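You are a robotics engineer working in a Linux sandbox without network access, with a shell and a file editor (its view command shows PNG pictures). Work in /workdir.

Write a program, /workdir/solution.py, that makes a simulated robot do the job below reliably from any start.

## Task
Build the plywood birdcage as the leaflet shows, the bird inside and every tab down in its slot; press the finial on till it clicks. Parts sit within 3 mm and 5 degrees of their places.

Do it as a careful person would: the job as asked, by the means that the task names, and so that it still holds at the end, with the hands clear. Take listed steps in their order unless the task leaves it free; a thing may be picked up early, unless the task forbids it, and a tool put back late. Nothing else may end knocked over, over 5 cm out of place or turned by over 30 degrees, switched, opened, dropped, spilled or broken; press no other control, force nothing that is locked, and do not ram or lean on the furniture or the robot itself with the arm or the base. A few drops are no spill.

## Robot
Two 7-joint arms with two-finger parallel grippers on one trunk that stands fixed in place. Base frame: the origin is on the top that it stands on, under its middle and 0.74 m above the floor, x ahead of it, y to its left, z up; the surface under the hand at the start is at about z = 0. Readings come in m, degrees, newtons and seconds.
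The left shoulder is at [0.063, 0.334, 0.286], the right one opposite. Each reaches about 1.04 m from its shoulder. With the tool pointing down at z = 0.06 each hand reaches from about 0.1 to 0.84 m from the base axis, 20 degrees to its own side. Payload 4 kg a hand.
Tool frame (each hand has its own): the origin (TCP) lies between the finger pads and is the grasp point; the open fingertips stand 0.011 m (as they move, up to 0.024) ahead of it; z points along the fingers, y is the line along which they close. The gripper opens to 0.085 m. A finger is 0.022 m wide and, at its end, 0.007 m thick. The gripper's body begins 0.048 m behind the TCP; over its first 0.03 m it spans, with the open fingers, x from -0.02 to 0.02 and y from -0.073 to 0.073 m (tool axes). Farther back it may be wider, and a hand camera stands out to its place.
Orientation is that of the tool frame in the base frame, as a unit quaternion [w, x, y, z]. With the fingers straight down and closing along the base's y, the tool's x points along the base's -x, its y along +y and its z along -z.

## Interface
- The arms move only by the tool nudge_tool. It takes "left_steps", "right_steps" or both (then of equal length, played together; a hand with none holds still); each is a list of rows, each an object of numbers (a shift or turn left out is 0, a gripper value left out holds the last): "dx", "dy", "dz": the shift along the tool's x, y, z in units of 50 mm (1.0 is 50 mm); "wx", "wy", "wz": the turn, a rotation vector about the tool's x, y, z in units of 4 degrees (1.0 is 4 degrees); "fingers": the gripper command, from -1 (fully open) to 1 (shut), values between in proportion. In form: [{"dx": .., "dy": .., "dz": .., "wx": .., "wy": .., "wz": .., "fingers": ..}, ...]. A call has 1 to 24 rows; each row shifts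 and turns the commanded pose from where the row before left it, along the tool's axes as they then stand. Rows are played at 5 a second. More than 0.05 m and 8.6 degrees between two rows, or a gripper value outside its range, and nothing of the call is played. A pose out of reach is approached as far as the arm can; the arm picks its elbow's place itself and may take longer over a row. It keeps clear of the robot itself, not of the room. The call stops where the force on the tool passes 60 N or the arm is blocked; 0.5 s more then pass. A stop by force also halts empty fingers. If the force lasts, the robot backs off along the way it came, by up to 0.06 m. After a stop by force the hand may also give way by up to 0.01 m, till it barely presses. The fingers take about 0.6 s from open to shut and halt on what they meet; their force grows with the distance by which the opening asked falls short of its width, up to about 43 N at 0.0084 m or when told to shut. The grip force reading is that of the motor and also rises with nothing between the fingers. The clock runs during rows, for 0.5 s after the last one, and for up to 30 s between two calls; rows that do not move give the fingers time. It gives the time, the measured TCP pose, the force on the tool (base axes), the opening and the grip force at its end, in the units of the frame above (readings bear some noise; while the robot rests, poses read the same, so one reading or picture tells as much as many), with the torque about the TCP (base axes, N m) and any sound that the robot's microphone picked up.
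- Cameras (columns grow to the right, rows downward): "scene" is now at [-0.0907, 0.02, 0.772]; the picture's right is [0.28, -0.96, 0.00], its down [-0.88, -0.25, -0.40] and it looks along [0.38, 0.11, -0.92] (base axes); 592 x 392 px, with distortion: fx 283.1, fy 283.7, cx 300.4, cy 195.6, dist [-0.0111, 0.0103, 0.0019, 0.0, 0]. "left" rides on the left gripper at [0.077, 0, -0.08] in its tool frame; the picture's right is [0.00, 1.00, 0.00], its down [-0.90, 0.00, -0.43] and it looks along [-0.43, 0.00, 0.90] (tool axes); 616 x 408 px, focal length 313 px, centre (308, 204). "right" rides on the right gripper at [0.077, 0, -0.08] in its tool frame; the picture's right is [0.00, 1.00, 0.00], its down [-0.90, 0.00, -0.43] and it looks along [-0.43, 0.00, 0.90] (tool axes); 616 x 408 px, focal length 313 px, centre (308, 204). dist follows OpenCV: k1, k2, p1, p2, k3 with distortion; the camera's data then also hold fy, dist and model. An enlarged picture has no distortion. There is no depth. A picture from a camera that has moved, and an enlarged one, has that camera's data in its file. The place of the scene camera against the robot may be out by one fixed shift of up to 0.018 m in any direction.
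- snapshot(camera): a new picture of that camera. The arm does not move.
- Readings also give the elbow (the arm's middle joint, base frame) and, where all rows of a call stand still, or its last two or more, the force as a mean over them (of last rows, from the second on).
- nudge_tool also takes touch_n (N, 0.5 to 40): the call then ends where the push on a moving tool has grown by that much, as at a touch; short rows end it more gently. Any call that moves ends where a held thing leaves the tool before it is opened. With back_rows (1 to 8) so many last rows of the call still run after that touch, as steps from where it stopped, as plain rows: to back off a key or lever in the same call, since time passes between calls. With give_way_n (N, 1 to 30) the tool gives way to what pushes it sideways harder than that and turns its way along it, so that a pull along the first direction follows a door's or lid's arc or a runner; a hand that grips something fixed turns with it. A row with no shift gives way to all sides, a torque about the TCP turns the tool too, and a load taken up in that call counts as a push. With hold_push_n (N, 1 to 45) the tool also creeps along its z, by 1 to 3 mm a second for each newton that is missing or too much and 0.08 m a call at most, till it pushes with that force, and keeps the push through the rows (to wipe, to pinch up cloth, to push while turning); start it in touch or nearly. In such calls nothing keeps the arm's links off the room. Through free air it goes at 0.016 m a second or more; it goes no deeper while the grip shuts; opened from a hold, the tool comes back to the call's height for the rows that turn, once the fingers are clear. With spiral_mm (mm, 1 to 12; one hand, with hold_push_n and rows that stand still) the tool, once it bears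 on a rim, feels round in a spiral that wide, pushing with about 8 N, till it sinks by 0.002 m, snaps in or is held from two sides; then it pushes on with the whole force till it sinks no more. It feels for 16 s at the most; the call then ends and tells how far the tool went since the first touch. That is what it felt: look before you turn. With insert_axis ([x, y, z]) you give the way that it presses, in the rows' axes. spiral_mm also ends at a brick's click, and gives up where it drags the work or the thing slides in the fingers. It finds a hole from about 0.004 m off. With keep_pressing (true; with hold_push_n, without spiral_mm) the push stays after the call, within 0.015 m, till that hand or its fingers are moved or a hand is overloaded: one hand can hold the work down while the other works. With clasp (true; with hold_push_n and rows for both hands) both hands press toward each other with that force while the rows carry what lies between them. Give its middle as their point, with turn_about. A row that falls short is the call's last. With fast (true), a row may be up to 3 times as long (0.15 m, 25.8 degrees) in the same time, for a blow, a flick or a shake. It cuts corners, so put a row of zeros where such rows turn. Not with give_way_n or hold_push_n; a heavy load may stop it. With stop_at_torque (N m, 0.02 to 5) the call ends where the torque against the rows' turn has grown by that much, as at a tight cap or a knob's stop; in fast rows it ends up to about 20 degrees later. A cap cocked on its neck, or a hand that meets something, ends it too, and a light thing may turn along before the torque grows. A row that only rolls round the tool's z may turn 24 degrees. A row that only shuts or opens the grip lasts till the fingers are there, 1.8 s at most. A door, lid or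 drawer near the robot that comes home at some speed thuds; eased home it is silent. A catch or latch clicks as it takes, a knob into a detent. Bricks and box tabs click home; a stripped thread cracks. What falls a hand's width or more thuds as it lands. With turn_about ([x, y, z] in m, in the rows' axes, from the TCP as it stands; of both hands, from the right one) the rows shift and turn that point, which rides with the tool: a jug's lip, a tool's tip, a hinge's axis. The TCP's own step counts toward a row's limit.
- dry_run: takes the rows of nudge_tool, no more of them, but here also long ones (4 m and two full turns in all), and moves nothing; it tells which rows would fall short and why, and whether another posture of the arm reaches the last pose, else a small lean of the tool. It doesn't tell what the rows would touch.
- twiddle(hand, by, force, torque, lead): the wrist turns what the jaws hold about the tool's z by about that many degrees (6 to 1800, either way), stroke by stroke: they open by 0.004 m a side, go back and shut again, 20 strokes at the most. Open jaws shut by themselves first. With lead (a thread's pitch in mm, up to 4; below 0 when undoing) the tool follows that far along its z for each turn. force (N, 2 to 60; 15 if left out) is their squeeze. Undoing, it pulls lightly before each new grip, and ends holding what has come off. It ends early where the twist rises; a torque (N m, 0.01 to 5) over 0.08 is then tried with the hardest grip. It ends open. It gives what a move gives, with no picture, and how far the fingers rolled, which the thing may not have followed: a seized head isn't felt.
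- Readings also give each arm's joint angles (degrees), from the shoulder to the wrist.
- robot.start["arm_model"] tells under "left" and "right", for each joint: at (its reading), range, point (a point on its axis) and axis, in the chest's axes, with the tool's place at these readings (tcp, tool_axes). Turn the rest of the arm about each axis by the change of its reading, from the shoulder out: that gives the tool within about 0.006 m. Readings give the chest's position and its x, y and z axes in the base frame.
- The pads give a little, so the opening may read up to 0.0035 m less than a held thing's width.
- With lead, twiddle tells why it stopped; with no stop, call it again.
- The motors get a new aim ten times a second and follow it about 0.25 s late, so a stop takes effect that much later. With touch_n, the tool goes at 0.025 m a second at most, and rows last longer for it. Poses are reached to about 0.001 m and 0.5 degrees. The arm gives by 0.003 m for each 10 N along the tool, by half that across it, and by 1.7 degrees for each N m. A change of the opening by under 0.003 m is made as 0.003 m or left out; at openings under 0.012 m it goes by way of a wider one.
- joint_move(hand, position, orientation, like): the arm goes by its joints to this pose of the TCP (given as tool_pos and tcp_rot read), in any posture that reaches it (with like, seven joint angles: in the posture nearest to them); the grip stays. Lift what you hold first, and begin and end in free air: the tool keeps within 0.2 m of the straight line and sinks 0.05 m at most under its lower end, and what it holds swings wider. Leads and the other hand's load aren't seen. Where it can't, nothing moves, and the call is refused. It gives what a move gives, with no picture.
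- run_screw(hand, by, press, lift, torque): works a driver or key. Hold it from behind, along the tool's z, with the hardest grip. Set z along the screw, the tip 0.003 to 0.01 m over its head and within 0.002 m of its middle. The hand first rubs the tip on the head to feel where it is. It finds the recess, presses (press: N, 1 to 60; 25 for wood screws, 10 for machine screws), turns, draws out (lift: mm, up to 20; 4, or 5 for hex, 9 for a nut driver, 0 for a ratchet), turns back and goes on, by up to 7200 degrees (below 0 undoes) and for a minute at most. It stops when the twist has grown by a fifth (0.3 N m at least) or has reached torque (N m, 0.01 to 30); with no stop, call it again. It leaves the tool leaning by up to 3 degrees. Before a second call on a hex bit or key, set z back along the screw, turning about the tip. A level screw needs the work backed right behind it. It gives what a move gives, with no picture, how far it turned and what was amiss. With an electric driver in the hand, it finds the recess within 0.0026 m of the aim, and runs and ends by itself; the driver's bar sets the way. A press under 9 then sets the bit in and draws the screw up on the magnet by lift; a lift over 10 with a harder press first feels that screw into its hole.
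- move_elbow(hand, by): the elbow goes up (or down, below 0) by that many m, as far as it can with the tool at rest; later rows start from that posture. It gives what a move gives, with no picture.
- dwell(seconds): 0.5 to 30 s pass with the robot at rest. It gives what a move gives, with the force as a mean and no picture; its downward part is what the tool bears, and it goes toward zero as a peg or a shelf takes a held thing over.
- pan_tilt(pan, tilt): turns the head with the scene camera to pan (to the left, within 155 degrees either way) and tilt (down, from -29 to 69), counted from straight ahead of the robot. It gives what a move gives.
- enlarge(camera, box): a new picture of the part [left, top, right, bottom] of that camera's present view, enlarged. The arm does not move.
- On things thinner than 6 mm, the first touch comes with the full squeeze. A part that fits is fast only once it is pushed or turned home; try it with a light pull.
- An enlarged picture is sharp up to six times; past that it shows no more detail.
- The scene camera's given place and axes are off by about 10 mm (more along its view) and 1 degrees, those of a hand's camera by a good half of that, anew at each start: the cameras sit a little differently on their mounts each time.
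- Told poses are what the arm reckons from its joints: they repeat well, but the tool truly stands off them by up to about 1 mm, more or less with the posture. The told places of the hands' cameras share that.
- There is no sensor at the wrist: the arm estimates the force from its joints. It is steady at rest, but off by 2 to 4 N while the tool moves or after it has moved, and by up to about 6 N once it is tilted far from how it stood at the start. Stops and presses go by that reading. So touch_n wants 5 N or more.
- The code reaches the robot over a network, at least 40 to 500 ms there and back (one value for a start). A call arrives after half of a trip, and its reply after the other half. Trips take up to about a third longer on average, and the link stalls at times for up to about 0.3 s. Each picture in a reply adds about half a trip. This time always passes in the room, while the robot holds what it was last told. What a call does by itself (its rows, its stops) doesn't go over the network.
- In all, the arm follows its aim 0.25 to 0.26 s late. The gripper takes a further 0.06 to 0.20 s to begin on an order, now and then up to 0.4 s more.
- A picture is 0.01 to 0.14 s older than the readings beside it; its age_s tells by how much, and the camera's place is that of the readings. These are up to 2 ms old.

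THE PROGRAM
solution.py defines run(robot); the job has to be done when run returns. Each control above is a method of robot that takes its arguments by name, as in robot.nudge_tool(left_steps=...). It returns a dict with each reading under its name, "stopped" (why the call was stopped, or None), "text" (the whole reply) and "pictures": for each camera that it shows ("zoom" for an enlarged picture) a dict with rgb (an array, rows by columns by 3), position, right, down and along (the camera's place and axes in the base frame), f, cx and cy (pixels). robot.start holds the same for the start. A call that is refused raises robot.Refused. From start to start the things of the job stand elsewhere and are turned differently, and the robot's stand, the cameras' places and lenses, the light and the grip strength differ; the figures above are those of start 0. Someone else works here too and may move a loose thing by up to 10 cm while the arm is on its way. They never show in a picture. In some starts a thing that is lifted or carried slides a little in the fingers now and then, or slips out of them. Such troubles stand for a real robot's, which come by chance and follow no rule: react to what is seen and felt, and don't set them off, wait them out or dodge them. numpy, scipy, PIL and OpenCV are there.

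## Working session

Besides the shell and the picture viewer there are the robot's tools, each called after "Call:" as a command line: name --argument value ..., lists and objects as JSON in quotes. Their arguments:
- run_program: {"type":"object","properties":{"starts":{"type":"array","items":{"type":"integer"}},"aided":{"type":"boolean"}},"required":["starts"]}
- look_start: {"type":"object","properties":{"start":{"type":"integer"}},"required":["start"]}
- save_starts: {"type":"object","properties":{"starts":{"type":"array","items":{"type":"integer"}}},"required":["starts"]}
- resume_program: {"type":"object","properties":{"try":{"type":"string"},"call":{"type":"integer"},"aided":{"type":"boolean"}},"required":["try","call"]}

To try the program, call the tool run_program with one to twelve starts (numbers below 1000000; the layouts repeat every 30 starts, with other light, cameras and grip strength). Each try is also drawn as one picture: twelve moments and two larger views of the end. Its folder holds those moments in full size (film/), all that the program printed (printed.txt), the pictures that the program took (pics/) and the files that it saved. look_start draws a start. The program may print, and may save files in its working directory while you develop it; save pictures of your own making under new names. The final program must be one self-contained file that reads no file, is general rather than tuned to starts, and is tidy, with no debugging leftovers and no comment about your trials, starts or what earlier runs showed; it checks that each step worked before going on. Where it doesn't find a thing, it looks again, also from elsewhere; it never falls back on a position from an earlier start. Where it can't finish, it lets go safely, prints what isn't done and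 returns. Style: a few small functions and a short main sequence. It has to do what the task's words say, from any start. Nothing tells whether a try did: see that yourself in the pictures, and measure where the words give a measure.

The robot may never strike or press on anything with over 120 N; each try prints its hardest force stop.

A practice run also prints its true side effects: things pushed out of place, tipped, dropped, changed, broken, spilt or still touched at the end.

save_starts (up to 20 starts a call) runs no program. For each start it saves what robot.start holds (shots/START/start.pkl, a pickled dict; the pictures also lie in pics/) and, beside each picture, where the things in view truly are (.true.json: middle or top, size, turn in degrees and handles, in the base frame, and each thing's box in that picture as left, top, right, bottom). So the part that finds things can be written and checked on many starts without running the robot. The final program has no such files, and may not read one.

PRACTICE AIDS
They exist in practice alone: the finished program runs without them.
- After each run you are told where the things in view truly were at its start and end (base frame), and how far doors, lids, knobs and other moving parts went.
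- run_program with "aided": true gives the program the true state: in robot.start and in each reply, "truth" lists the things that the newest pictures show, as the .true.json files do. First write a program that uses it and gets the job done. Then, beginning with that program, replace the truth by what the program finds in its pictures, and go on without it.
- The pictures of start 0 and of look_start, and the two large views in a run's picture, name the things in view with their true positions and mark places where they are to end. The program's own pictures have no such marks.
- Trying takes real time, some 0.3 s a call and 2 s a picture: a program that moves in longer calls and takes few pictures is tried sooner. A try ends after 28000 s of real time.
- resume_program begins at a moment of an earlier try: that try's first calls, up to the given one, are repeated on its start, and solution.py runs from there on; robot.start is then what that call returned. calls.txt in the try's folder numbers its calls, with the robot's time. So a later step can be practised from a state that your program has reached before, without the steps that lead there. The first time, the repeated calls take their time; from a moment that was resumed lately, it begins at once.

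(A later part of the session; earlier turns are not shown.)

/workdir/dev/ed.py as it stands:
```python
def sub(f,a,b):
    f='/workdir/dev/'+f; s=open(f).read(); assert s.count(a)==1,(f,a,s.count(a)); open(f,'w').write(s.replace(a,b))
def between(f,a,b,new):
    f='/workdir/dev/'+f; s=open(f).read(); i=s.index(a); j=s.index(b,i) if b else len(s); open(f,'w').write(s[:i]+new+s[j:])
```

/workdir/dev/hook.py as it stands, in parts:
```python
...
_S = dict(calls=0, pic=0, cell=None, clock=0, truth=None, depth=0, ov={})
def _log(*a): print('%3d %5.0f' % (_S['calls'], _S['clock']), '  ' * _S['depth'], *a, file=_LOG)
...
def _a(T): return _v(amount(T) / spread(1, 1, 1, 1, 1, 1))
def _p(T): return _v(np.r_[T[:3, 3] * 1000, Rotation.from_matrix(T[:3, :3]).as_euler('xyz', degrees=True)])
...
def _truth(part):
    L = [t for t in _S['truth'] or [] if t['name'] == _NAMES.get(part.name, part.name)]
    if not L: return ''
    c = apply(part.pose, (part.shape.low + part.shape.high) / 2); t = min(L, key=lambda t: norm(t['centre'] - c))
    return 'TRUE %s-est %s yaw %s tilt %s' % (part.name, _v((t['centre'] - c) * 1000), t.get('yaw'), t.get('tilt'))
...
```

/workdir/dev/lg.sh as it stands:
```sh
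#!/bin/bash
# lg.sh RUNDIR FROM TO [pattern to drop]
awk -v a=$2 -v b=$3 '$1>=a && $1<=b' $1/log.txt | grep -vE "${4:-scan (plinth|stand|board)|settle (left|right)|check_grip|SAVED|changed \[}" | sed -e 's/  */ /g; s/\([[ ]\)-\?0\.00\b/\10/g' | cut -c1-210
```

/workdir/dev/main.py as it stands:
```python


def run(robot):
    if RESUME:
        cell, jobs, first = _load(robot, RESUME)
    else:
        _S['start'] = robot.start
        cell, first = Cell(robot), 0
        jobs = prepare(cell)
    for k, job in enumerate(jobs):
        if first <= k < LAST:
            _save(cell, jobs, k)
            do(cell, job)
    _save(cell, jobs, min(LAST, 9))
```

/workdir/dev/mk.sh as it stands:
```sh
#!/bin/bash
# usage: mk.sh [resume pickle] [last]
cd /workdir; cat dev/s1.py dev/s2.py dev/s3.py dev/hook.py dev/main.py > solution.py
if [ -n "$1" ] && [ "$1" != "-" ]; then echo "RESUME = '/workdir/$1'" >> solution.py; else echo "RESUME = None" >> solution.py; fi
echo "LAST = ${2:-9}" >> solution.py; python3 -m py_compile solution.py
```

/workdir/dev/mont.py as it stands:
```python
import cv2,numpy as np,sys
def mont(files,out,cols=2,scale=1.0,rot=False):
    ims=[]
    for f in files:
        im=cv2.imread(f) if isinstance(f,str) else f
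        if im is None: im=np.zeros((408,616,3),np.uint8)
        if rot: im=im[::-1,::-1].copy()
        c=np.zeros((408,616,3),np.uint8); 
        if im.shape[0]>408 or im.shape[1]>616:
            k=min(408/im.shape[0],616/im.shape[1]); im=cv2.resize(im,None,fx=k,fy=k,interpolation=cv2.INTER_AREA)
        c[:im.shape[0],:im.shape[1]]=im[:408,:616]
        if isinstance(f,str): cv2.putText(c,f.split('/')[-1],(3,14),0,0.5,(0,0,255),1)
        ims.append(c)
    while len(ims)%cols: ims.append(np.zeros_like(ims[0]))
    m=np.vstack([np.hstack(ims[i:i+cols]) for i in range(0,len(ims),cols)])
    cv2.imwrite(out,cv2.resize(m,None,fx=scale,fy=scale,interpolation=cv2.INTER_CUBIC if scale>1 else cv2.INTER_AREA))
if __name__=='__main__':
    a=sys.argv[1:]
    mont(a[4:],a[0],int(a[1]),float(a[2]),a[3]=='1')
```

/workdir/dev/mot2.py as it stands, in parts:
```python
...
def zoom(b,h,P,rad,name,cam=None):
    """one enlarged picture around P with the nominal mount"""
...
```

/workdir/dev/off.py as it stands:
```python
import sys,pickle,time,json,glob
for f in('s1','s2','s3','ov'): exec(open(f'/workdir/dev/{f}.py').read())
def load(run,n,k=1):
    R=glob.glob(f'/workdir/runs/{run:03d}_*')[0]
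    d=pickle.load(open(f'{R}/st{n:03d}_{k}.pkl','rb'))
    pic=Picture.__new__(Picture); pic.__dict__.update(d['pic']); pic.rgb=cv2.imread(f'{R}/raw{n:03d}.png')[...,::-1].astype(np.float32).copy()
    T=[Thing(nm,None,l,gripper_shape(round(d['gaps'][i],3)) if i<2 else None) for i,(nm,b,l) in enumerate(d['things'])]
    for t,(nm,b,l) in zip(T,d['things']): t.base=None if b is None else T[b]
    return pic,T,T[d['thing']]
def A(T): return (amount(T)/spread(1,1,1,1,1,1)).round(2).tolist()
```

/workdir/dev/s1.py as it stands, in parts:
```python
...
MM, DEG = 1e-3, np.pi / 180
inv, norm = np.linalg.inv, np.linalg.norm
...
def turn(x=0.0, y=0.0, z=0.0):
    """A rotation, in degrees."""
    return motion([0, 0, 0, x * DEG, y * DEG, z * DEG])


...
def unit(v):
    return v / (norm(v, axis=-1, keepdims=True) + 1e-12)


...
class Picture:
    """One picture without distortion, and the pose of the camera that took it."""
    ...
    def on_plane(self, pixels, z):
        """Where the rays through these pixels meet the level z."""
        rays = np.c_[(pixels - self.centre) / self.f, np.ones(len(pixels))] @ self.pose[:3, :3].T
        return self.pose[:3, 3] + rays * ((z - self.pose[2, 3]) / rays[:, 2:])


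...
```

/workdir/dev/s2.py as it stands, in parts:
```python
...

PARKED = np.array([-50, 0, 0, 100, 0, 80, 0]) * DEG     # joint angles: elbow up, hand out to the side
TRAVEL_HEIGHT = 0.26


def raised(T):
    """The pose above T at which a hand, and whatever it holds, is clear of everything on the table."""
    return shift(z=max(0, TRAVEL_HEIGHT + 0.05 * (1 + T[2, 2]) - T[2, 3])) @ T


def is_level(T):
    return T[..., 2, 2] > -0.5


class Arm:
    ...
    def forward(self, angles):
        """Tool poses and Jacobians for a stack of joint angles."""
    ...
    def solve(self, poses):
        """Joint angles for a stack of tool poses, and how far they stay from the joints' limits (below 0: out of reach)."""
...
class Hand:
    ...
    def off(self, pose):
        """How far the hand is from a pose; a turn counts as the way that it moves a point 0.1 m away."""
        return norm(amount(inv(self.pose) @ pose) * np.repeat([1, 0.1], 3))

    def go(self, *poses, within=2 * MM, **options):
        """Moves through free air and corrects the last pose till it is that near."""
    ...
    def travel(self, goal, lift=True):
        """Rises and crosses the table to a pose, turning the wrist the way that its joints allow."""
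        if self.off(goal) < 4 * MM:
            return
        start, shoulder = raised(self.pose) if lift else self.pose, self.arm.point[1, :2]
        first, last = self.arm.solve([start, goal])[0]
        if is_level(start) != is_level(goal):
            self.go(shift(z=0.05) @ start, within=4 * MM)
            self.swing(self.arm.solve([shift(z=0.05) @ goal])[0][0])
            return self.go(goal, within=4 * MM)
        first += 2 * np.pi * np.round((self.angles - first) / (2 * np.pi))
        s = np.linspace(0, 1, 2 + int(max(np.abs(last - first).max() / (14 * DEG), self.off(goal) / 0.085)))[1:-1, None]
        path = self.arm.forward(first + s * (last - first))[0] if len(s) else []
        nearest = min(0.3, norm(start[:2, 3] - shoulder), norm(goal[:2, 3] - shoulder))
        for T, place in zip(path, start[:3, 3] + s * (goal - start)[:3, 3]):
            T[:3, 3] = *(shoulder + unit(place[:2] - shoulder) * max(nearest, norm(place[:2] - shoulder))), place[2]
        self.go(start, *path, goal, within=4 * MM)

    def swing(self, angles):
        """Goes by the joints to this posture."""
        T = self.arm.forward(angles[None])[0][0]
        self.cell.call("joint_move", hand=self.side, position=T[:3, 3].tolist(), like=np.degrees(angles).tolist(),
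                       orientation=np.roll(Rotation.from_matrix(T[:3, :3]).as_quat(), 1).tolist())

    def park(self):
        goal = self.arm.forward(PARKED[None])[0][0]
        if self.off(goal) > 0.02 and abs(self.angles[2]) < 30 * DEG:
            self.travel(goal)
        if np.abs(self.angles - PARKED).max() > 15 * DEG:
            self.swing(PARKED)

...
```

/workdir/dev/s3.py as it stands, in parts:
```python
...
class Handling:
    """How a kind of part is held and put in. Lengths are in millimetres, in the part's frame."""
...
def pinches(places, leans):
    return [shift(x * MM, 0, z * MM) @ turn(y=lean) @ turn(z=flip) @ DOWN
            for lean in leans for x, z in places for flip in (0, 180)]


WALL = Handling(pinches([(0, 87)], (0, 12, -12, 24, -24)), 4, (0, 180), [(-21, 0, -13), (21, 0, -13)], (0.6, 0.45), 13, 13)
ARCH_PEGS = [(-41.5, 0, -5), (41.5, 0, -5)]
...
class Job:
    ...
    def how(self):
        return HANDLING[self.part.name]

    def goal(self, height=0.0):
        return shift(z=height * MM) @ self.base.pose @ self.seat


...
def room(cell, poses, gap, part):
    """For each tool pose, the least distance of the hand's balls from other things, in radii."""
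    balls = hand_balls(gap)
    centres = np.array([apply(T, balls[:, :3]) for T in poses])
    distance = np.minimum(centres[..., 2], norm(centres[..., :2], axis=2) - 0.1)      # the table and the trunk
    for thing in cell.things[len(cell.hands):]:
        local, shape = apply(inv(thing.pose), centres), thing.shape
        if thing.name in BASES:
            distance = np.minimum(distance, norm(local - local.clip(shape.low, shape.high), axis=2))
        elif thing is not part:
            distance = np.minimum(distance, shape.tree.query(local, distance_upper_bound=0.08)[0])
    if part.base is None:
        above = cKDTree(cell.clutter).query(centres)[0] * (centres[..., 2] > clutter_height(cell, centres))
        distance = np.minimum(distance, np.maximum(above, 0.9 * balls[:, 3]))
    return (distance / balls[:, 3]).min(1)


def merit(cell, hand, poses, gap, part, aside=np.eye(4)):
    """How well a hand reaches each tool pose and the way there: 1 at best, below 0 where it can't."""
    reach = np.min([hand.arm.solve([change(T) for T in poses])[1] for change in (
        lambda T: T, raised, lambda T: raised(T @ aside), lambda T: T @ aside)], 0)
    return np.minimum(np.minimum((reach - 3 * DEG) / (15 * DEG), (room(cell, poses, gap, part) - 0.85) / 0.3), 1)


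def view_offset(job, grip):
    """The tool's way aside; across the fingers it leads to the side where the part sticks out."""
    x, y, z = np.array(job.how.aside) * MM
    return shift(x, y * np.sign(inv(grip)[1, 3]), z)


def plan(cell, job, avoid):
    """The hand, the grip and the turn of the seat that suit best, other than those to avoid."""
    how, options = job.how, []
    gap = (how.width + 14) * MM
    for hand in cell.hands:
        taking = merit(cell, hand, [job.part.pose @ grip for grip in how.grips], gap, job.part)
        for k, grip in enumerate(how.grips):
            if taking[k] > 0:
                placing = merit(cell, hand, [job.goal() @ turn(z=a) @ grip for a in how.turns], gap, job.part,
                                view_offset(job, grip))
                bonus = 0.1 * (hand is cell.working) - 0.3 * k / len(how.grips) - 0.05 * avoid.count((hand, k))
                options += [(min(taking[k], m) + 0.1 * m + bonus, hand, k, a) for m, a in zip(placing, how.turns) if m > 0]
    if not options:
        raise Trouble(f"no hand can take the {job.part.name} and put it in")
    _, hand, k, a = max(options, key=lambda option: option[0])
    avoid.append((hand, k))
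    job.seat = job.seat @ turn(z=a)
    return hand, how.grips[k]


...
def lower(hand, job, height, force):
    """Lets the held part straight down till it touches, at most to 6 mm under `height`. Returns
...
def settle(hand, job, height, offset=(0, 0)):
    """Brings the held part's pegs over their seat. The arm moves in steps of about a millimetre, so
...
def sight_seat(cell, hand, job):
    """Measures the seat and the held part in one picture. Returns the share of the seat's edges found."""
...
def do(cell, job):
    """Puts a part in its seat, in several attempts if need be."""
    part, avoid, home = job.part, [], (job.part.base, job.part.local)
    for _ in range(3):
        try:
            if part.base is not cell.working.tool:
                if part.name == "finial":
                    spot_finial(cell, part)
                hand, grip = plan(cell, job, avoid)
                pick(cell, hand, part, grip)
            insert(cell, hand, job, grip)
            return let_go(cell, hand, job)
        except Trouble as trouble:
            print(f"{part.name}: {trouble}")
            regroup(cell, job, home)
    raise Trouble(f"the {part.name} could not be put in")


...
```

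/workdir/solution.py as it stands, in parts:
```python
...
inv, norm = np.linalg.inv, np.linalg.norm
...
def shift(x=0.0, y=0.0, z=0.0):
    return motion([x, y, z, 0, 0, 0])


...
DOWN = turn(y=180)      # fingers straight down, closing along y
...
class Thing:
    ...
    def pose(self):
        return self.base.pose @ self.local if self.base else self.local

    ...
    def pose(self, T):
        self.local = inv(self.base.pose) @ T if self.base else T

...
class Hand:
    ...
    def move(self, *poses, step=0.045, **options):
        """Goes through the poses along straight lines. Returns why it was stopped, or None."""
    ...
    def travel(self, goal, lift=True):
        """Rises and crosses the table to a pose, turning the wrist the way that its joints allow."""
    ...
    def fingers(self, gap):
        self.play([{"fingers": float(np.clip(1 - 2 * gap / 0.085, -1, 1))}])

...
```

```bash
cd /workdir; cat > /tmp/e.py <<'E'
exec(open('/workdir/dev/ed.py').read())
sub('s2.py','''PARKED = np.array([-50, 0, 0, 100, 0, 80, 0]) * DEG     # joint angles: elbow up, hand out to the side
''','''PARKED = np.array([-50, 0, 0, 100, 0, 80, 0]) * DEG     # joint angles: elbow up, hand out to the side
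PARKED_LEVEL = np.array([-50, 0, 0, 135, 0, -45, 0]) * DEG
''')
between('s2.py','''        start, shoulder = raised(self.pose)''','''    def swing(''','''        if is_level(self.pose) != is_level(goal):
            self.park()
            self.swing(PARKED_LEVEL if is_level(goal) else PARKED)
        start, shoulder = raised(self.pose) if lift else self.pose, self.arm.point[1, :2]
        first, last = self.arm.solve([start, goal])[0]
        first += 2 * np.pi * np.round((self.angles - first) / (2 * np.pi))
        s = np.linspace(0, 1, 2 + int(max(np.abs(last - first).max() / (14 * DEG), self.off(goal) / 0.085)))[1:-1, None]
        path = self.arm.forward(first + s * (last - first))[0] if len(s) else []
        nearest = min(0.3, norm(start[:2, 3] - shoulder), norm(goal[:2, 3] - shoulder))
        for T, place in zip([] if is_level(goal) else path, start[:3, 3] + s * (goal - start)[:3, 3]):
            T[:3, 3] = *(shoulder + unit(place[:2] - shoulder) * max(nearest, norm(place[:2] - shoulder))), place[2]
        self.go(start, *path, goal, within=4 * MM)

''')
sub('s2.py','''        goal = self.arm.forward(PARKED[None])[0][0]
''','''        goal = self.arm.forward(np.array([PARKED_LEVEL if is_level(self.pose) else PARKED]))[0][0]
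''')
sub('s3.py','''    distance = np.minimum(centres[..., 2], norm(centres[..., :2], axis=2) - 0.1)      # the table and the trunk
''','''    columns = [np.zeros(2)] + [hand.arm.point[1, :2] for hand in cell.hands]
    distance = np.min([centres[..., 2]] + [norm(centres[..., :2] - column, axis=2) - 0.075 for column in columns], 0)
''')
sub('s3.py','''WALL = Handling(pinches([(0, 87)], (0, 12, -12, 24, -24)), 4,''','''WALL = Handling(pinches([(0, 87)], (0, 12, -12)) + pinches([(0, 87), (20, 87), (-20, 87)], (24, -24, 36, -36)), 4,''')
E
python3 /tmp/e.py; cat > /tmp/a.py <<'E'
exec(open('/workdir/dev/off.py').read())
pic,T,f=load(24,255,1)
f=sorted(glob.glob('/workdir/runs/023_start2/pics/*zoom.png'))[-1]
d=json.load(open(f.replace('.png','.json'))); d['rgb']=cv2.imread(f); p=Picture(d)
print(p.on_plane(np.array([[287,360],[254,360],[320,360],[302,300]]),0))
E
python3 /tmp/a.py; sed -i 's/^    fin=jobs\[8\].*/    print(s,*o,round(time.time()-t0,1)); continue/' dev/t5.py; (python3 dev/t5.py 0 15 > /tmp/p1 & python3 dev/t5.py 15 30 > /tmp/p2; wait; cat /tmp/p1 /tmp/p2)
```

```text
[[ 0.01088611 -0.01260794  0.        ]
 [-0.00255896  0.03579992  0.        ]
 [ 0.02433115 -0.0610157   0.        ]
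 [ 0.10555145 -0.01475177  0.        ]]
0 r0(1.0,1.0) r3(1.0,1.0) r6(1.0,1.0) r8(0.9,1.0) l7(1.0,1.0) l1(1.0,1.0) l0(1.0,1.0) l0(1.0,1.0) 23.7
1 l0(1.0,1.0) r2(1.0,1.0) r2(1.0,1.0) r2(1.0,1.0) r6(1.0,1.0) l0(1.0,1.0) r0(0.9,1.0) r0(1.0,1.0) 29.2
2 r0(1.0,1.0) r2(1.0,1.0) r2(1.0,1.0) r6(1.0,1.0) r6(1.0,1.0) l0(0.9,0.8) l0(1.0,1.0) l0(1.0,1.0) 33.5
3 l1(1.0,1.0) r9(0.6,1.0) r0(1.0,1.0) r0(1.0,1.0) r2(1.0,1.0) l1(1.0,1.0) l1(1.0,1.0) l0(0.9,1.0) 20.4
4 r0(1.0,1.0) r2(1.0,1.0) r6(1.0,1.0) l0(1.0,1.0) l0(1.0,1.0) l1(1.0,1.0) l0(1.0,1.0) r0(1.0,1.0) 30.9
5 l1(1.0,1.0) r1(1.0,1.0) r0(1.0,1.0) r2(1.0,1.0) r6(1.0,1.0) l1(1.0,1.0) l1(1.0,1.0) l1(1.0,1.0) 27.1
6 l0(1.0,1.0) l21(0.2,1.0) r2(1.0,1.0) r2(1.0,1.0) r2(1.0,1.0) r0(0.9,1.0) r0(1.0,1.0) r0(1.0,1.0) 27.1
7 l0(1.0,1.0) r2(1.0,1.0) r2(1.0,1.0) r6(1.0,1.0) r6(1.0,1.0) l0(1.0,1.0) l0(1.0,1.0) r0(1.0,1.0) 29.3
8 l1(1.0,1.0) l21(0.6,1.0) r0(1.0,1.0) r0(1.0,1.0) r2(1.0,1.0) l1(1.0,1.0) l1(1.0,1.0) l1(1.0,1.0) 25.0
9 l1(1.0,1.0) r6(1.0,1.0) r2(1.0,1.0) r2(1.0,1.0) r2(1.0,1.0) l1(1.0,1.0) l1(1.0,1.0) l0(1.0,1.0) 24.4
10 l1(1.0,1.0) r0(1.0,1.0) r2(1.0,1.0) r2(1.0,1.0) r2(1.0,1.0) l1(1.0,1.0) l1(1.0,1.0) r0(1.0,1.0) 31.4
11 l0(1.0,1.0) l7(1.0,1.0) l2(1.0,1.0) l0(1.0,1.0) l0(1.0,1.0) l0(1.0,1.0) l0(1.0,1.0) r0(1.0,1.0) 29.8
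12 r0(1.0,1.0) r2(1.0,1.0) r2(1.0,1.0) r2(1.0,1.0) r2(1.0,1.0) l0(1.0,1.0) r0(1.0,1.0) r0(1.0,1.0) 26.2
13 r0(1.0,1.0) l28(0.1,1.0) r6(1.0,1.0) r8(1.0,1.0) l4(1.0,1.0) r0(1.0,1.0) r0(1.0,1.0) r0(1.0,1.0) 22.1
14 l0(1.0,1.0) r0(1.0,1.0) r0(1.0,1.0) r0(1.0,1.0) r2(1.0,1.0) l1(1.0,1.0) l0(1.0,1.0) r0(1.0,1.0) 30.3
15 l0(1.0,1.0) r0(1.0,1.0) r2(1.0,1.0) r2(1.0,1.0) r6(1.0,1.0) l0(1.0,1.0) l0(1.0,1.0) r0(1.0,1.0) 31.0
16 r0(1.0,1.0) r0(1.0,1.0) r2(1.0,1.0) l0(1.0,1.0) l0(1.0,1.0) l1(1.0,1.0) l1(1.0,1.0) r0(1.0,1.0) 31.6
17 l0(1.0,1.0) l7(1.0,1.0) l2(1.0,1.0) l0(1.0,1.0) l0(1.0,1.0) l1(1.0,1.0) r0(1.0,1.0) r0(1.0,1.0) 31.5
18 l1(1.0,1.0) r0(1.0,1.0) r0(1.0,1.0) r2(1.0,1.0) r2(1.0,1.0) l0(1.0,1.0) l0(1.0,1.0) r0(1.0,1.0) 31.1
19 r0(1.0,1.0) r2(1.0,1.0) r2(1.0,1.0) r6(1.0,1.0) l0(1.0,1.0) l0(1.0,1.0) l0(1.0,1.0) l0(1.0,1.0) 28.3
20 l1(1.0,1.0) r2(1.0,1.0) r2(1.0,1.0) r2(1.0,1.0) r2(1.0,1.0) l0(1.0,1.0) l0(0.9,1.0) r0(1.0,1.0) 27.8
21 r0(1.0,1.0) r9(0.6,1.0) r0(1.0,1.0) r0(1.0,1.0) r0(1.0,1.0) l1(1.0,1.0) l0(1.0,1.0) r0(1.0,1.0) 26.1
22 r0(1.0,1.0) r0(1.0,1.0) r2(1.0,1.0) r6(1.0,1.0) l0(1.0,1.0) l1(1.0,1.0) l1(1.0,1.0) r0(1.0,1.0) 34.1
23 r0(1.0,1.0) r2(1.0,1.0) r2(1.0,1.0) r6(1.0,1.0) r6(1.0,1.0) r0(0.3,1.0) r0(1.0,1.0) r0(1.0,1.0) 27.8
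24 r0(1.0,1.0) r0(1.0,1.0) r0(1.0,1.0) r0(1.0,1.0) r2(1.0,1.0) l1(1.0,1.0) r0(1.0,1.0) r0(1.0,1.0) 31.7
25 l0(1.0,1.0) r0(1.0,1.0) r0(1.0,1.0) r0(1.0,1.0) r0(1.0,1.0) l0(1.0,1.0) l0(1.0,1.0) l0(0.9,1.0) 28.4
26 l0(1.0,0.9) r0(1.0,1.0) r2(1.0,1.0) r2(1.0,1.0) r7(1.0,1.0) l1(1.0,1.0) l0(1.0,1.0) l0(1.0,1.0) 30.8
27 r0(1.0,1.0) r0(1.0,1.0) r0(1.0,1.0) r2(1.0,1.0) r2(1.0,1.0) l0(1.0,1.0) l0(1.0,1.0) r0(1.0,1.0) 27.6
28 r0(1.0,1.0) r0(1.0,1.0) r2(1.0,1.0) r6(1.0,1.0) l3(1.0,1.0) l0(1.0,1.0) l0(1.0,1.0) r0(1.0,1.0) 27.2
29 l0(1.0,1.0) r0(1.0,1.0) r0(1.0,1.0) r0(1.0,1.0) r2(1.0,1.0) l1(1.0,1.0) r0(1.0,1.0) r0(1.0,1.0) 25.1
```

```bash
cd /workdir; cat > /tmp/e.py <<'E'
exec(open('/workdir/dev/ed.py').read())
between('s3.py','''def merit(''','''def view_offset''','''def merit(cell, hand, poses, gap, part, aside=np.eye(4)):
    """How well a hand reaches each tool pose and the way there: 1 at best, below 0 where it can't."""
    poses = np.array(poses)
    way = [change(T) for T in (*poses, *poses @ aside) for change in (np.copy, raised)]
    reach = hand.arm.solve(way)[1].reshape(2, -1, 2).min((0, 2))
    return np.minimum(np.minimum((reach - 3 * DEG) / (15 * DEG), (room(cell, poses, gap, part) - 0.85) / 0.3), 1)


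''')
between('s3.py','''    how, options = job.how, []''','''    if not options:''','''    how, options = job.how, []
    gap, choices = (how.width + 14) * MM, list(product(range(len(how.grips)), how.turns))
    for hand in cell.hands:
        taking = merit(cell, hand, [job.part.pose @ grip for grip in how.grips], gap, job.part)
        placing = merit(cell, hand, [job.goal() @ turn(z=a) @ how.grips[k] for k, a in choices], gap, job.part,
                        np.array([view_offset(job, how.grips[k]) for k, _ in choices]))
        for (k, a), m in zip(choices, placing):
            bonus = 0.1 * (hand is cell.working) - 0.15 * np.sqrt(k // 2) - 0.15 * avoid.count((hand, k))
            if min(taking[k], m) > 0:
                options.append((min(taking[k], m) + 0.1 * m + bonus, hand, k, a))
''')
sub('s3.py','''    for _ in range(3):
        try:''','''    for _ in range(1 if part.name == 'finial' else 4):
        try:''')
E
python3 /tmp/e.py; python3 dev/t5.py 3 7; dev/mk.sh runs/025_start14/job8.pkl 9
```

```text
3 l1(1.0,1.0) r9(0.6,1.0) r0(1.0,1.0) r0(1.0,1.0) r0(1.0,1.0) l1(1.0,1.0) l1(1.0,1.0) l0(0.9,1.0) 2.1
4 l1(1.0,1.0) r1(0.9,1.0) l2(1.0,1.0) l0(1.0,1.0) l0(1.0,1.0) l1(1.0,1.0) l0(1.0,1.0) r0(1.0,1.0) 2.6
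5 l1(1.0,1.0) r1(1.0,1.0) r0(1.0,1.0) r2(1.0,1.0) l3(1.0,1.0) l1(1.0,1.0) l1(1.0,1.0) l1(1.0,1.0) 2.4
6 l0(1.0,1.0) l21(0.2,1.0) r2(1.0,1.0) r2(1.0,1.0) r2(1.0,1.0) r0(0.9,1.0) r0(1.0,1.0) r0(1.0,1.0) 2.5
```

Call:
resume_program --try "025_start14" --call 241 --aided true

```text
start 14: the program ran to its end; ended at 513 s after 41 calls; force stops 0; side effects: none; picture: runs/027_start14/film.png
truly, at the start (base frame, m): cage plinth middle [0.325, 0.03, 0.009], turned -37.0 degrees; cage door middle [0.223, 0.202, 0.06], turned -90.0 degrees; cage side middle [0.283, 0.201, 0.06], turned -90.0 degrees; cage side middle [0.343, 0.201, 0.06], turned -90.0 degrees; cage side middle [0.403, 0.201, 0.06], turned -90.0 degrees; yellow bird middle [0.332, -0.137, 0.04], turned -85.0 degrees; roof frame middle [0.245, -0.171, 0.025], turned -85.0 degrees; slotted arch middle [0.389, -0.158, 0.035], turned -85.0 degrees; spiked arch middle [0.449, -0.152, 0.04], turned -85.0 degrees; yellow finial middle [0.389, -0.283, 0.008], turned 21.0 degrees; birdcage leaflet middle [0.596, 0.036, 0.133], turned -90.0 degrees; parts board middle [0.327, -0.163, 0.011], turned -85.0 degrees; slotted stand middle [0.313, 0.201, 0.009], turned -90.0 degrees; dark arm middle [0.338, -0.368, 0.008], turned 0.0 degrees; masking tape middle [0.623, -0.328, 0.013], turned -90.0 degrees; tape dispenser middle [0.628, 0.53, 0.036], turned -76.0 degrees
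truly, at the end (base frame, m): cage plinth middle [0.325, 0.031, 0.009], turned -37.0 degrees; cage door middle [0.292, 0.057, 0.06], turned -127.0 degrees; cage side middle [0.3, -0.003, 0.06], turned -37.0 degrees; cage side middle [0.351, 0.065, 0.06], turned 143.0 degrees; cage side middle [0.359, 0.006, 0.06], turned -127.0 degrees; yellow bird middle [0.326, 0.032, 0.044], turned -127.0 degrees; roof frame middle [0.326, 0.031, 0.111], turned -127.0 degrees; slotted arch middle [0.326, 0.031, 0.135], turned -127.0 degrees; spiked arch middle [0.326, 0.032, 0.14], turned -37.0 degrees; yellow finial middle [0.326, 0.032, 0.176], turned -95.0 degrees; parts board middle [0.327, -0.163, 0.011], turned -85.0 degrees; birdcage leaflet middle [0.596, 0.036, 0.133], turned -90.0 degrees; ribbon reel middle [0.218, 0.6, 0.008], turned -75.0 degrees; button tin middle [0.333, 0.6, 0.008], turned -110.0 degrees; dark arm middle [0.338, -0.368, 0.008], turned 0.0 degrees; slotted stand middle [0.313, 0.201, 0.009], turned -90.0 degrees
truly, parts that move: pink mailer right outer wall turns from 90 (shut) to 0 (open) degrees: -0 at the start, -0 to -0 on the way, -0 at the end; pink mailer right front ear turns from 90 (shut) to 0 (open) degrees: -0 at the start, -0 to -0 on the way, -0 at the end; pink mailer right inner wall turns from 90 (shut) to 0 (open) degrees: 0 at the start, 0 to 0 on the way, 0 at the end
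```

```bash
cd /workdir; dev/lg.sh runs/027_start14 0 400 "SAVED|settle (left|right)"; cd runs/027_start14; ls ov*
```

```text
241 0 spot_finial finial
246 449 best finial [0.23 0.21 0.21 0.18] [335.49 41.17 28.95 -180.00 77.00 -175.83]
248 452 best finial [0.95 0.88 0.61 0.47] [387.41 -281.43 10.95 -180.00 77.00 149.29]
248 452 fit finial 0.98 [-0.10 -0.46 0.64 -1.47 -0.21 -0.34] -> [387.73 -282.16 10.90 -179.99 77.21 150.80]
248 452 plan finial
248 452 = right grip [-18.55 0 11.20 0 -86.00 180.00] seat [0 0 48.00 0 0 140.00] calls 0
248 452 pick right finial
252 460 best finial [0.88 0.84 0.62 0.53] [376.98 -275.91 10.95 180.00 77.00 150.62]
252 460 fit finial 0.91 [0.05 0.45 -0.29 -0.60 0.08 -0.14] -> [376.94 -275.37 10.97 -180.00 76.92 151.24]
255 464 scan finial 0.81 [-0.11 -0.88 0.47 0 0 0]
255 464 fit finial 0.91 [0.35 0.20 -0.30 0.78 -1.03 0.18] -> [376.72 -276.02 10.69 179.97 77.94 150.41]
259 471 = gap 0.0173 inhand [0.39 0 0.96 0 0.04 0] J [-8.0, 32.0, -16.0, 120.0, 6.0, 36.0, -41.0] TRUE finial-est [0.86 -0.93 0.03] yaw 28.0 tilt 101 calls 11
259 471 insert right finial
265 490 scan plinth 0.74 [0 0 0 0 0 0]
265 490 best plinth [0.79 0.79] [324.70 31.61 -0.24 0 0 -126.76]
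268 496 scan plinth 0.87 [0 1.00 0 0 0 -0.43]
268 496 fit plinth 0.82 [-0.37 -1.10 -0.85 0.02 0.01 0.29] -> [324.85 31.98 -0.85 0.02 0.01 -126.89]
268 496 fit plinth 0.83 [-0.28 0.82 -0.10 0.36 0.10 -0.11] -> [325.67 31.71 -0.95 0.38 0.11 -127.00]
268 496 check_grip right finial
268 496 scan finial 0.47 [0 0 0 0 0 0]
268 496 fit finial 0.56 [0.46 -0.08 -0.16 -0.07 -1.98 -0.08] -> [350.49 -75.32 174.42 0.31 -1.75 103.02]
268 496 = TRUE finial-est [0.34 -1.28 0.58] yaw -95.0 tilt 2 calls 0
274 503 = [-0.60 0.43 -0.24 0.02 -0.03 0.11] calls 5
275 505 lowered 7 [-0.26 0.15 7.29 -0.11 -0.13 0.24] TRUE finial-est [-0.13 -0.34 1.01] yaw -95.0 tilt 1
276 506 lowered 15 [0.08 0.32 0.28 -0.27 -0.98 0.28] TRUE finial-est [0.09 -0.40 1.02] yaw -95.0 tilt 2
277 508 ! nudge_tool heard: snap [[-0.2, 4.5, 21.4]] []
277 508 lowered 15 [0.70 0.07 -0.74 -0.47 -1.76 0.28] TRUE finial-est [-0.01 -0.86 1.06] yaw -95.0 tilt 1
277 508 = [0.70 0.07 -0.74 -0.47 -1.76 0.28] J [-13.0, 70.0, -26.0, 121.0, 104.0, -68.0, 3.0] TRUE finial-est [-0.01 -0.86 1.06] yaw -95.0 tilt 1 calls 18
277 508 let_go right finial
282 513 scan plinth 0.86 [0 0 0 0 0 0]
282 513 fit plinth 0.84 [0.78 0.32 0.07 0 0 -0.25] -> [325.46 30.89 0.07 0 0 -127.25]
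282 513 scan finial 0.85 [0 0 -0.50 0 0 0]
282 513 fit finial 0.83 [0.09 0.17 -0.17 -0.42 0.07 0] -> [325.94 30.43 162.04 -0.21 0.08 102.83]
282 513 = [0.09 0.17 -0.67 -0.42 0.07 0]TRUE finial-est [0.12 1.56 -0.04] yaw -95.0 tilt 0 calls 5
ov244.jpg
ov246.jpg
ov248.jpg
ov252.jpg
ov255.jpg
ov265.jpg
ov268.jpg
ov282.jpg
```

```bash
cd /workdir/runs/027_start14; python3 ../../dev/mont.py /tmp/m.png 2 1.2 0 ov244.jpg ov265.jpg ov268.jpg ov282.jpg
```

```text
(no output)
```

View /tmp/m.png

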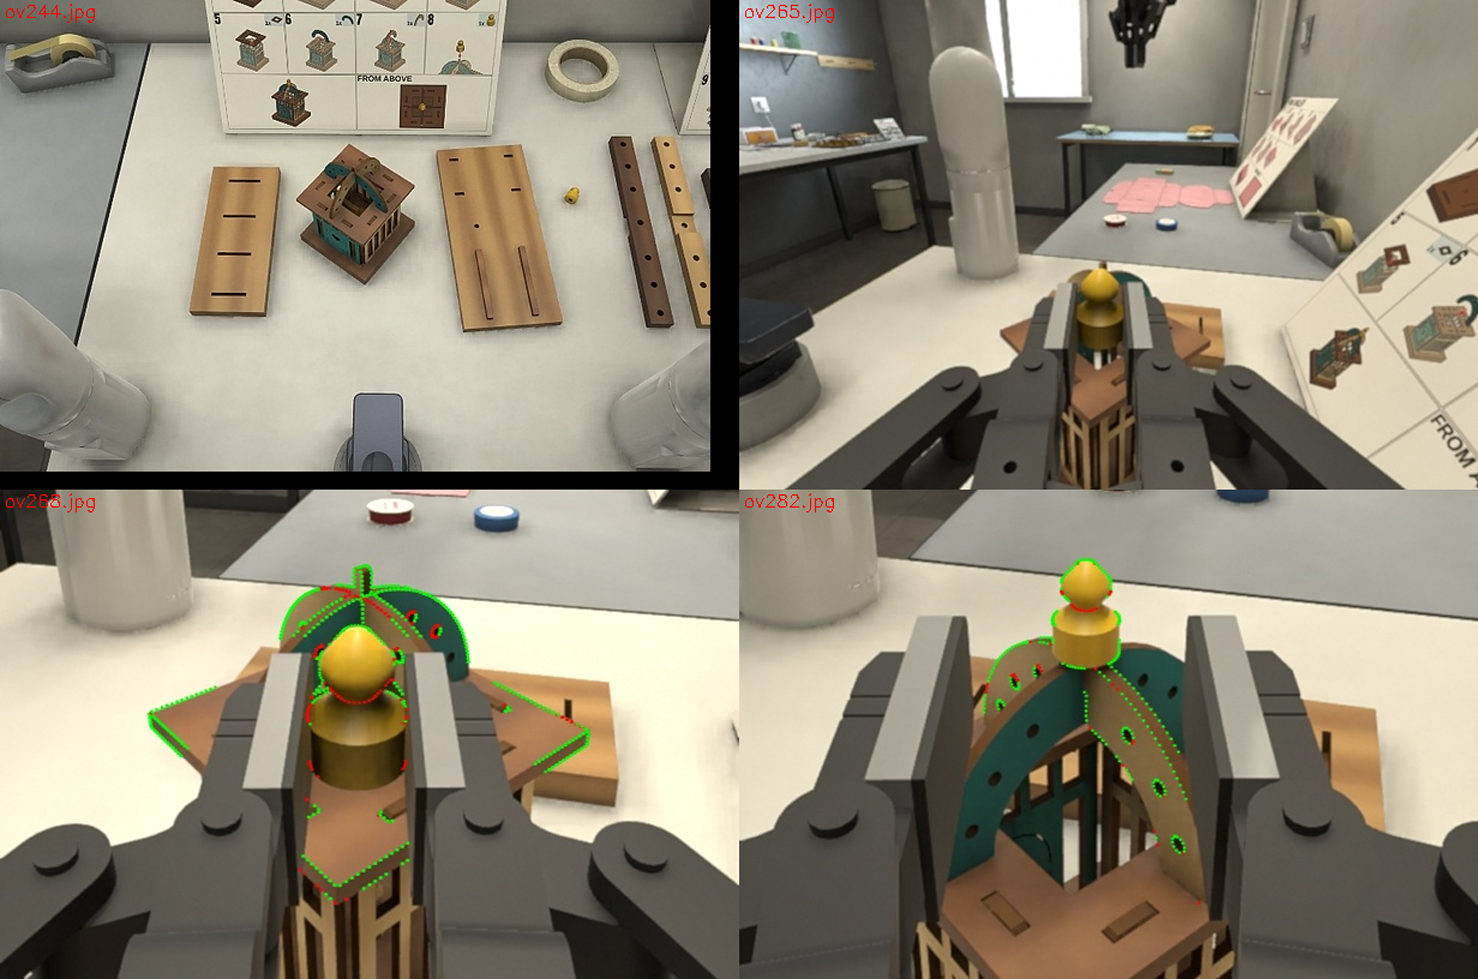

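View /workdir/runs/027_start14/film.png

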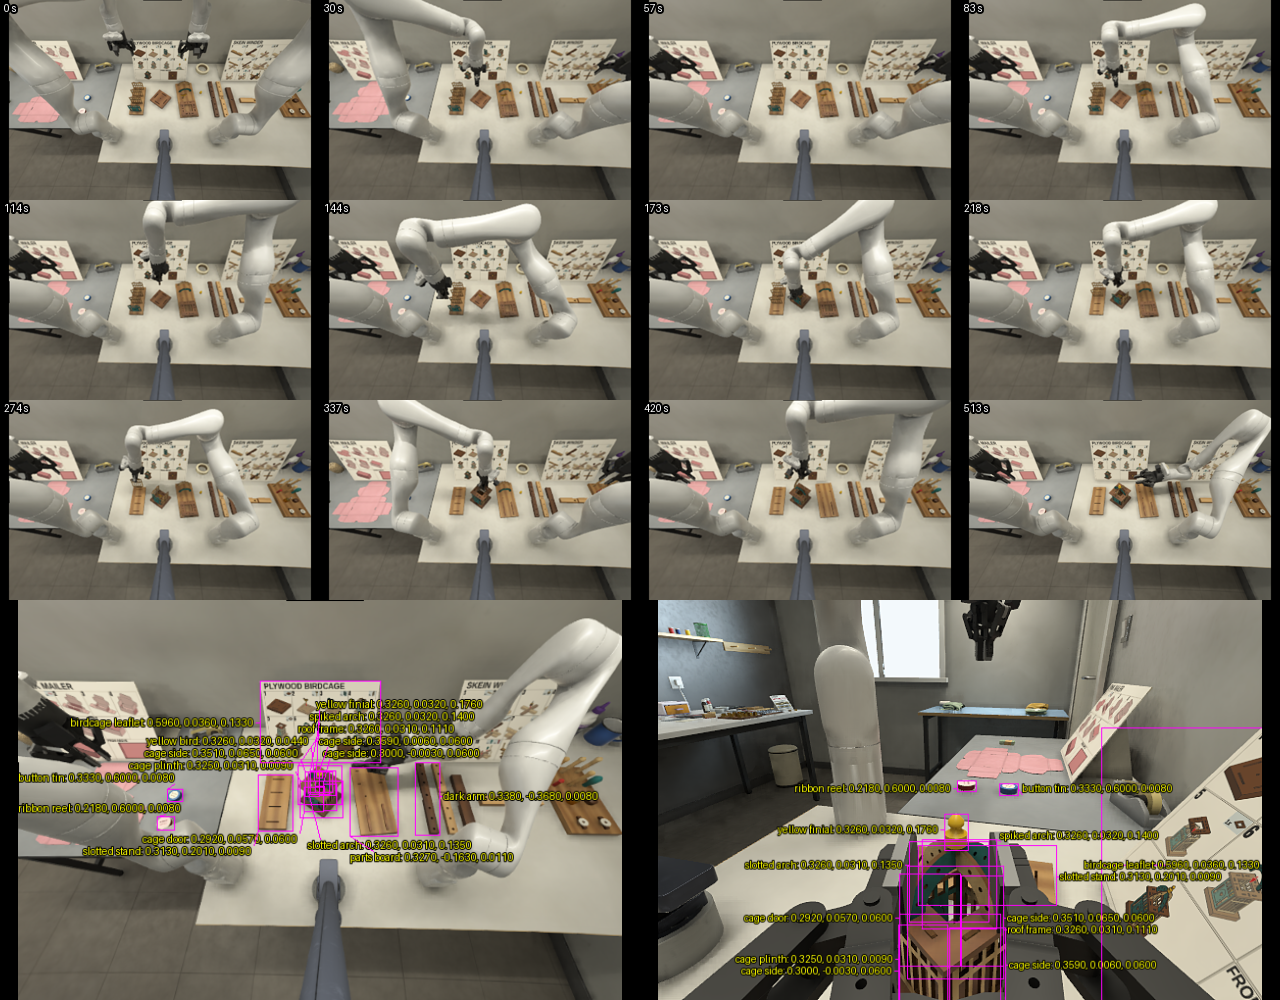

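```bash
cd /workdir; cat > dev/x4.py <<'E'

def insert(cell, hand, job, grip):
    part, how, aside = job.part, job.how, view_offset(job, grip)
    def over(height): return job.goal(height) @ inv(part.local)
    def F(): return cell.reply[hand.side+'_contact_force']
    hand.travel(raised(over(0) @ aside))
    for offset in [(0,0),(1,0),(-1,0),(0,1),(0,-1),(2,0),(-2,0),(0,2),(0,-2),(3,0),(-3,0),(0,0)]:
        hand.go(over(how.clear + 12) @ aside, step=0.02)
        _S['quiet']=1; sight_seat(cell, hand, job); _S['quiet']=0
        hand.go(over(how.clear + 8), step=0.02)
        settle(hand, job, 13, offset)
        _log('OFFSET',offset,_a(inv(job.goal())@part.pose),F(),_a(part.local@grip))
        for force in (7,12):
            h=(part.pose-job.goal())[2,3]/MM
            hand.move(shift(z=(3-h)*MM)@hand.pose,step=2.5*MM,touch_n=force)
            _log('   DOWN',force,_a(inv(job.goal())@part.pose),F(),cell.reply['stopped'] is not None,_truth(part))
        hand.go(shift(z=0.016) @ hand.pose, step=5 * MM)
    settle(hand, job, 13)
    lower(hand,job,0,7); _log(F())
    h=(part.pose-job.goal())[2,3]/MM
    hand.move(shift(z=(3-h)*MM)@hand.pose,step=2.5*MM,touch_n=15); _log(F())
    hand.fingers(0.032); _log('open',_truth(part))
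    hand.go(shift(z=0.04)@hand.pose@shift(z=0.006),step=0.02); hand.fingers(0); _log('above',_truth(part))
    for force in (7,10,10,10):
        hand.move(shift(z=-0.025)@hand.pose,step=2.5*MM,touch_n=force)
        _log('PRESS',force,_p(hand.pose),F(),_truth(part),{k:v for k,v in cell.reply.items() if k[:4] not in('left','righ','ches','pict','text','trut')})
    hand.go(shift(z=0.02)@hand.pose,step=0.02)
E
dev/mk.sh runs/025_start14/job8.pkl 9; cat dev/x4.py >> solution.py
```

```text
(no output)
```

Call:
resume_program --try "025_start14" --call 241 --aided true

```text
start 14: the program ran to its end; ended at 644 s after 144 calls; force stops 0; side effects: none; picture: runs/028_start14/film.png
truly, at the start (base frame, m): cage plinth middle [0.325, 0.03, 0.009], turned -37.0 degrees; cage door middle [0.223, 0.202, 0.06], turned -90.0 degrees; cage side middle [0.283, 0.201, 0.06], turned -90.0 degrees; cage side middle [0.343, 0.201, 0.06], turned -90.0 degrees; cage side middle [0.403, 0.201, 0.06], turned -90.0 degrees; yellow bird middle [0.332, -0.137, 0.04], turned -85.0 degrees; roof frame middle [0.245, -0.171, 0.025], turned -85.0 degrees; slotted arch middle [0.389, -0.158, 0.035], turned -85.0 degrees; spiked arch middle [0.449, -0.152, 0.04], turned -85.0 degrees; yellow finial middle [0.389, -0.283, 0.008], turned 21.0 degrees; birdcage leaflet middle [0.596, 0.036, 0.133], turned -90.0 degrees; parts board middle [0.327, -0.163, 0.011], turned -85.0 degrees; slotted stand middle [0.313, 0.201, 0.009], turned -90.0 degrees; dark arm middle [0.338, -0.368, 0.008], turned 0.0 degrees; masking tape middle [0.623, -0.328, 0.013], turned -90.0 degrees; tape dispenser middle [0.628, 0.53, 0.036], turned -76.0 degrees
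truly, at the end (base frame, m): cage plinth middle [0.325, 0.031, 0.009], turned -37.0 degrees; cage door middle [0.292, 0.057, 0.06], turned -127.0 degrees; cage side middle [0.3, -0.002, 0.06], turned -37.0 degrees; cage side middle [0.35, 0.065, 0.06], turned 143.0 degrees; cage side middle [0.359, 0.006, 0.06], turned -127.0 degrees; yellow bird middle [0.326, 0.032, 0.044], turned -127.0 degrees; roof frame middle [0.325, 0.031, 0.111], turned -127.0 degrees; slotted arch middle [0.325, 0.031, 0.135], turned -127.0 degrees; spiked arch middle [0.325, 0.031, 0.14], turned -37.0 degrees; yellow finial middle [0.325, 0.031, 0.176], turned -94.0 degrees; parts board middle [0.327, -0.163, 0.011], turned -85.0 degrees; birdcage leaflet middle [0.596, 0.036, 0.133], turned -90.0 degrees; ribbon reel middle [0.218, 0.6, 0.008], turned -75.0 degrees; button tin middle [0.333, 0.6, 0.008], turned -110.0 degrees; pink mailer right inner wall middle [0.244, 0.726, 0.002], turned to 0.0 degrees (shut 90.0, open 0.0); slotted stand middle [0.313, 0.201, 0.009], turned -90.0 degrees
truly, parts that move: pink mailer right inner wall turns from 90 (shut) to 0 (open) degrees: 0 at the start, 0 to 0 on the way, 0 at the end; pink mailer right wall top turns from 90 (shut) to 0 (open) degrees: -0 at the start, -0 to -0 on the way, -0 at the end; pink mailer right outer wall turns from 90 (shut) to 0 (open) degrees: -0 at the start, -0 to -0 on the way, -0 at the end; pink mailer right front ear turns from 90 (shut) to 0 (open) degrees: -0 at the start, -0 to -0 on the way, -0 at the end
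```

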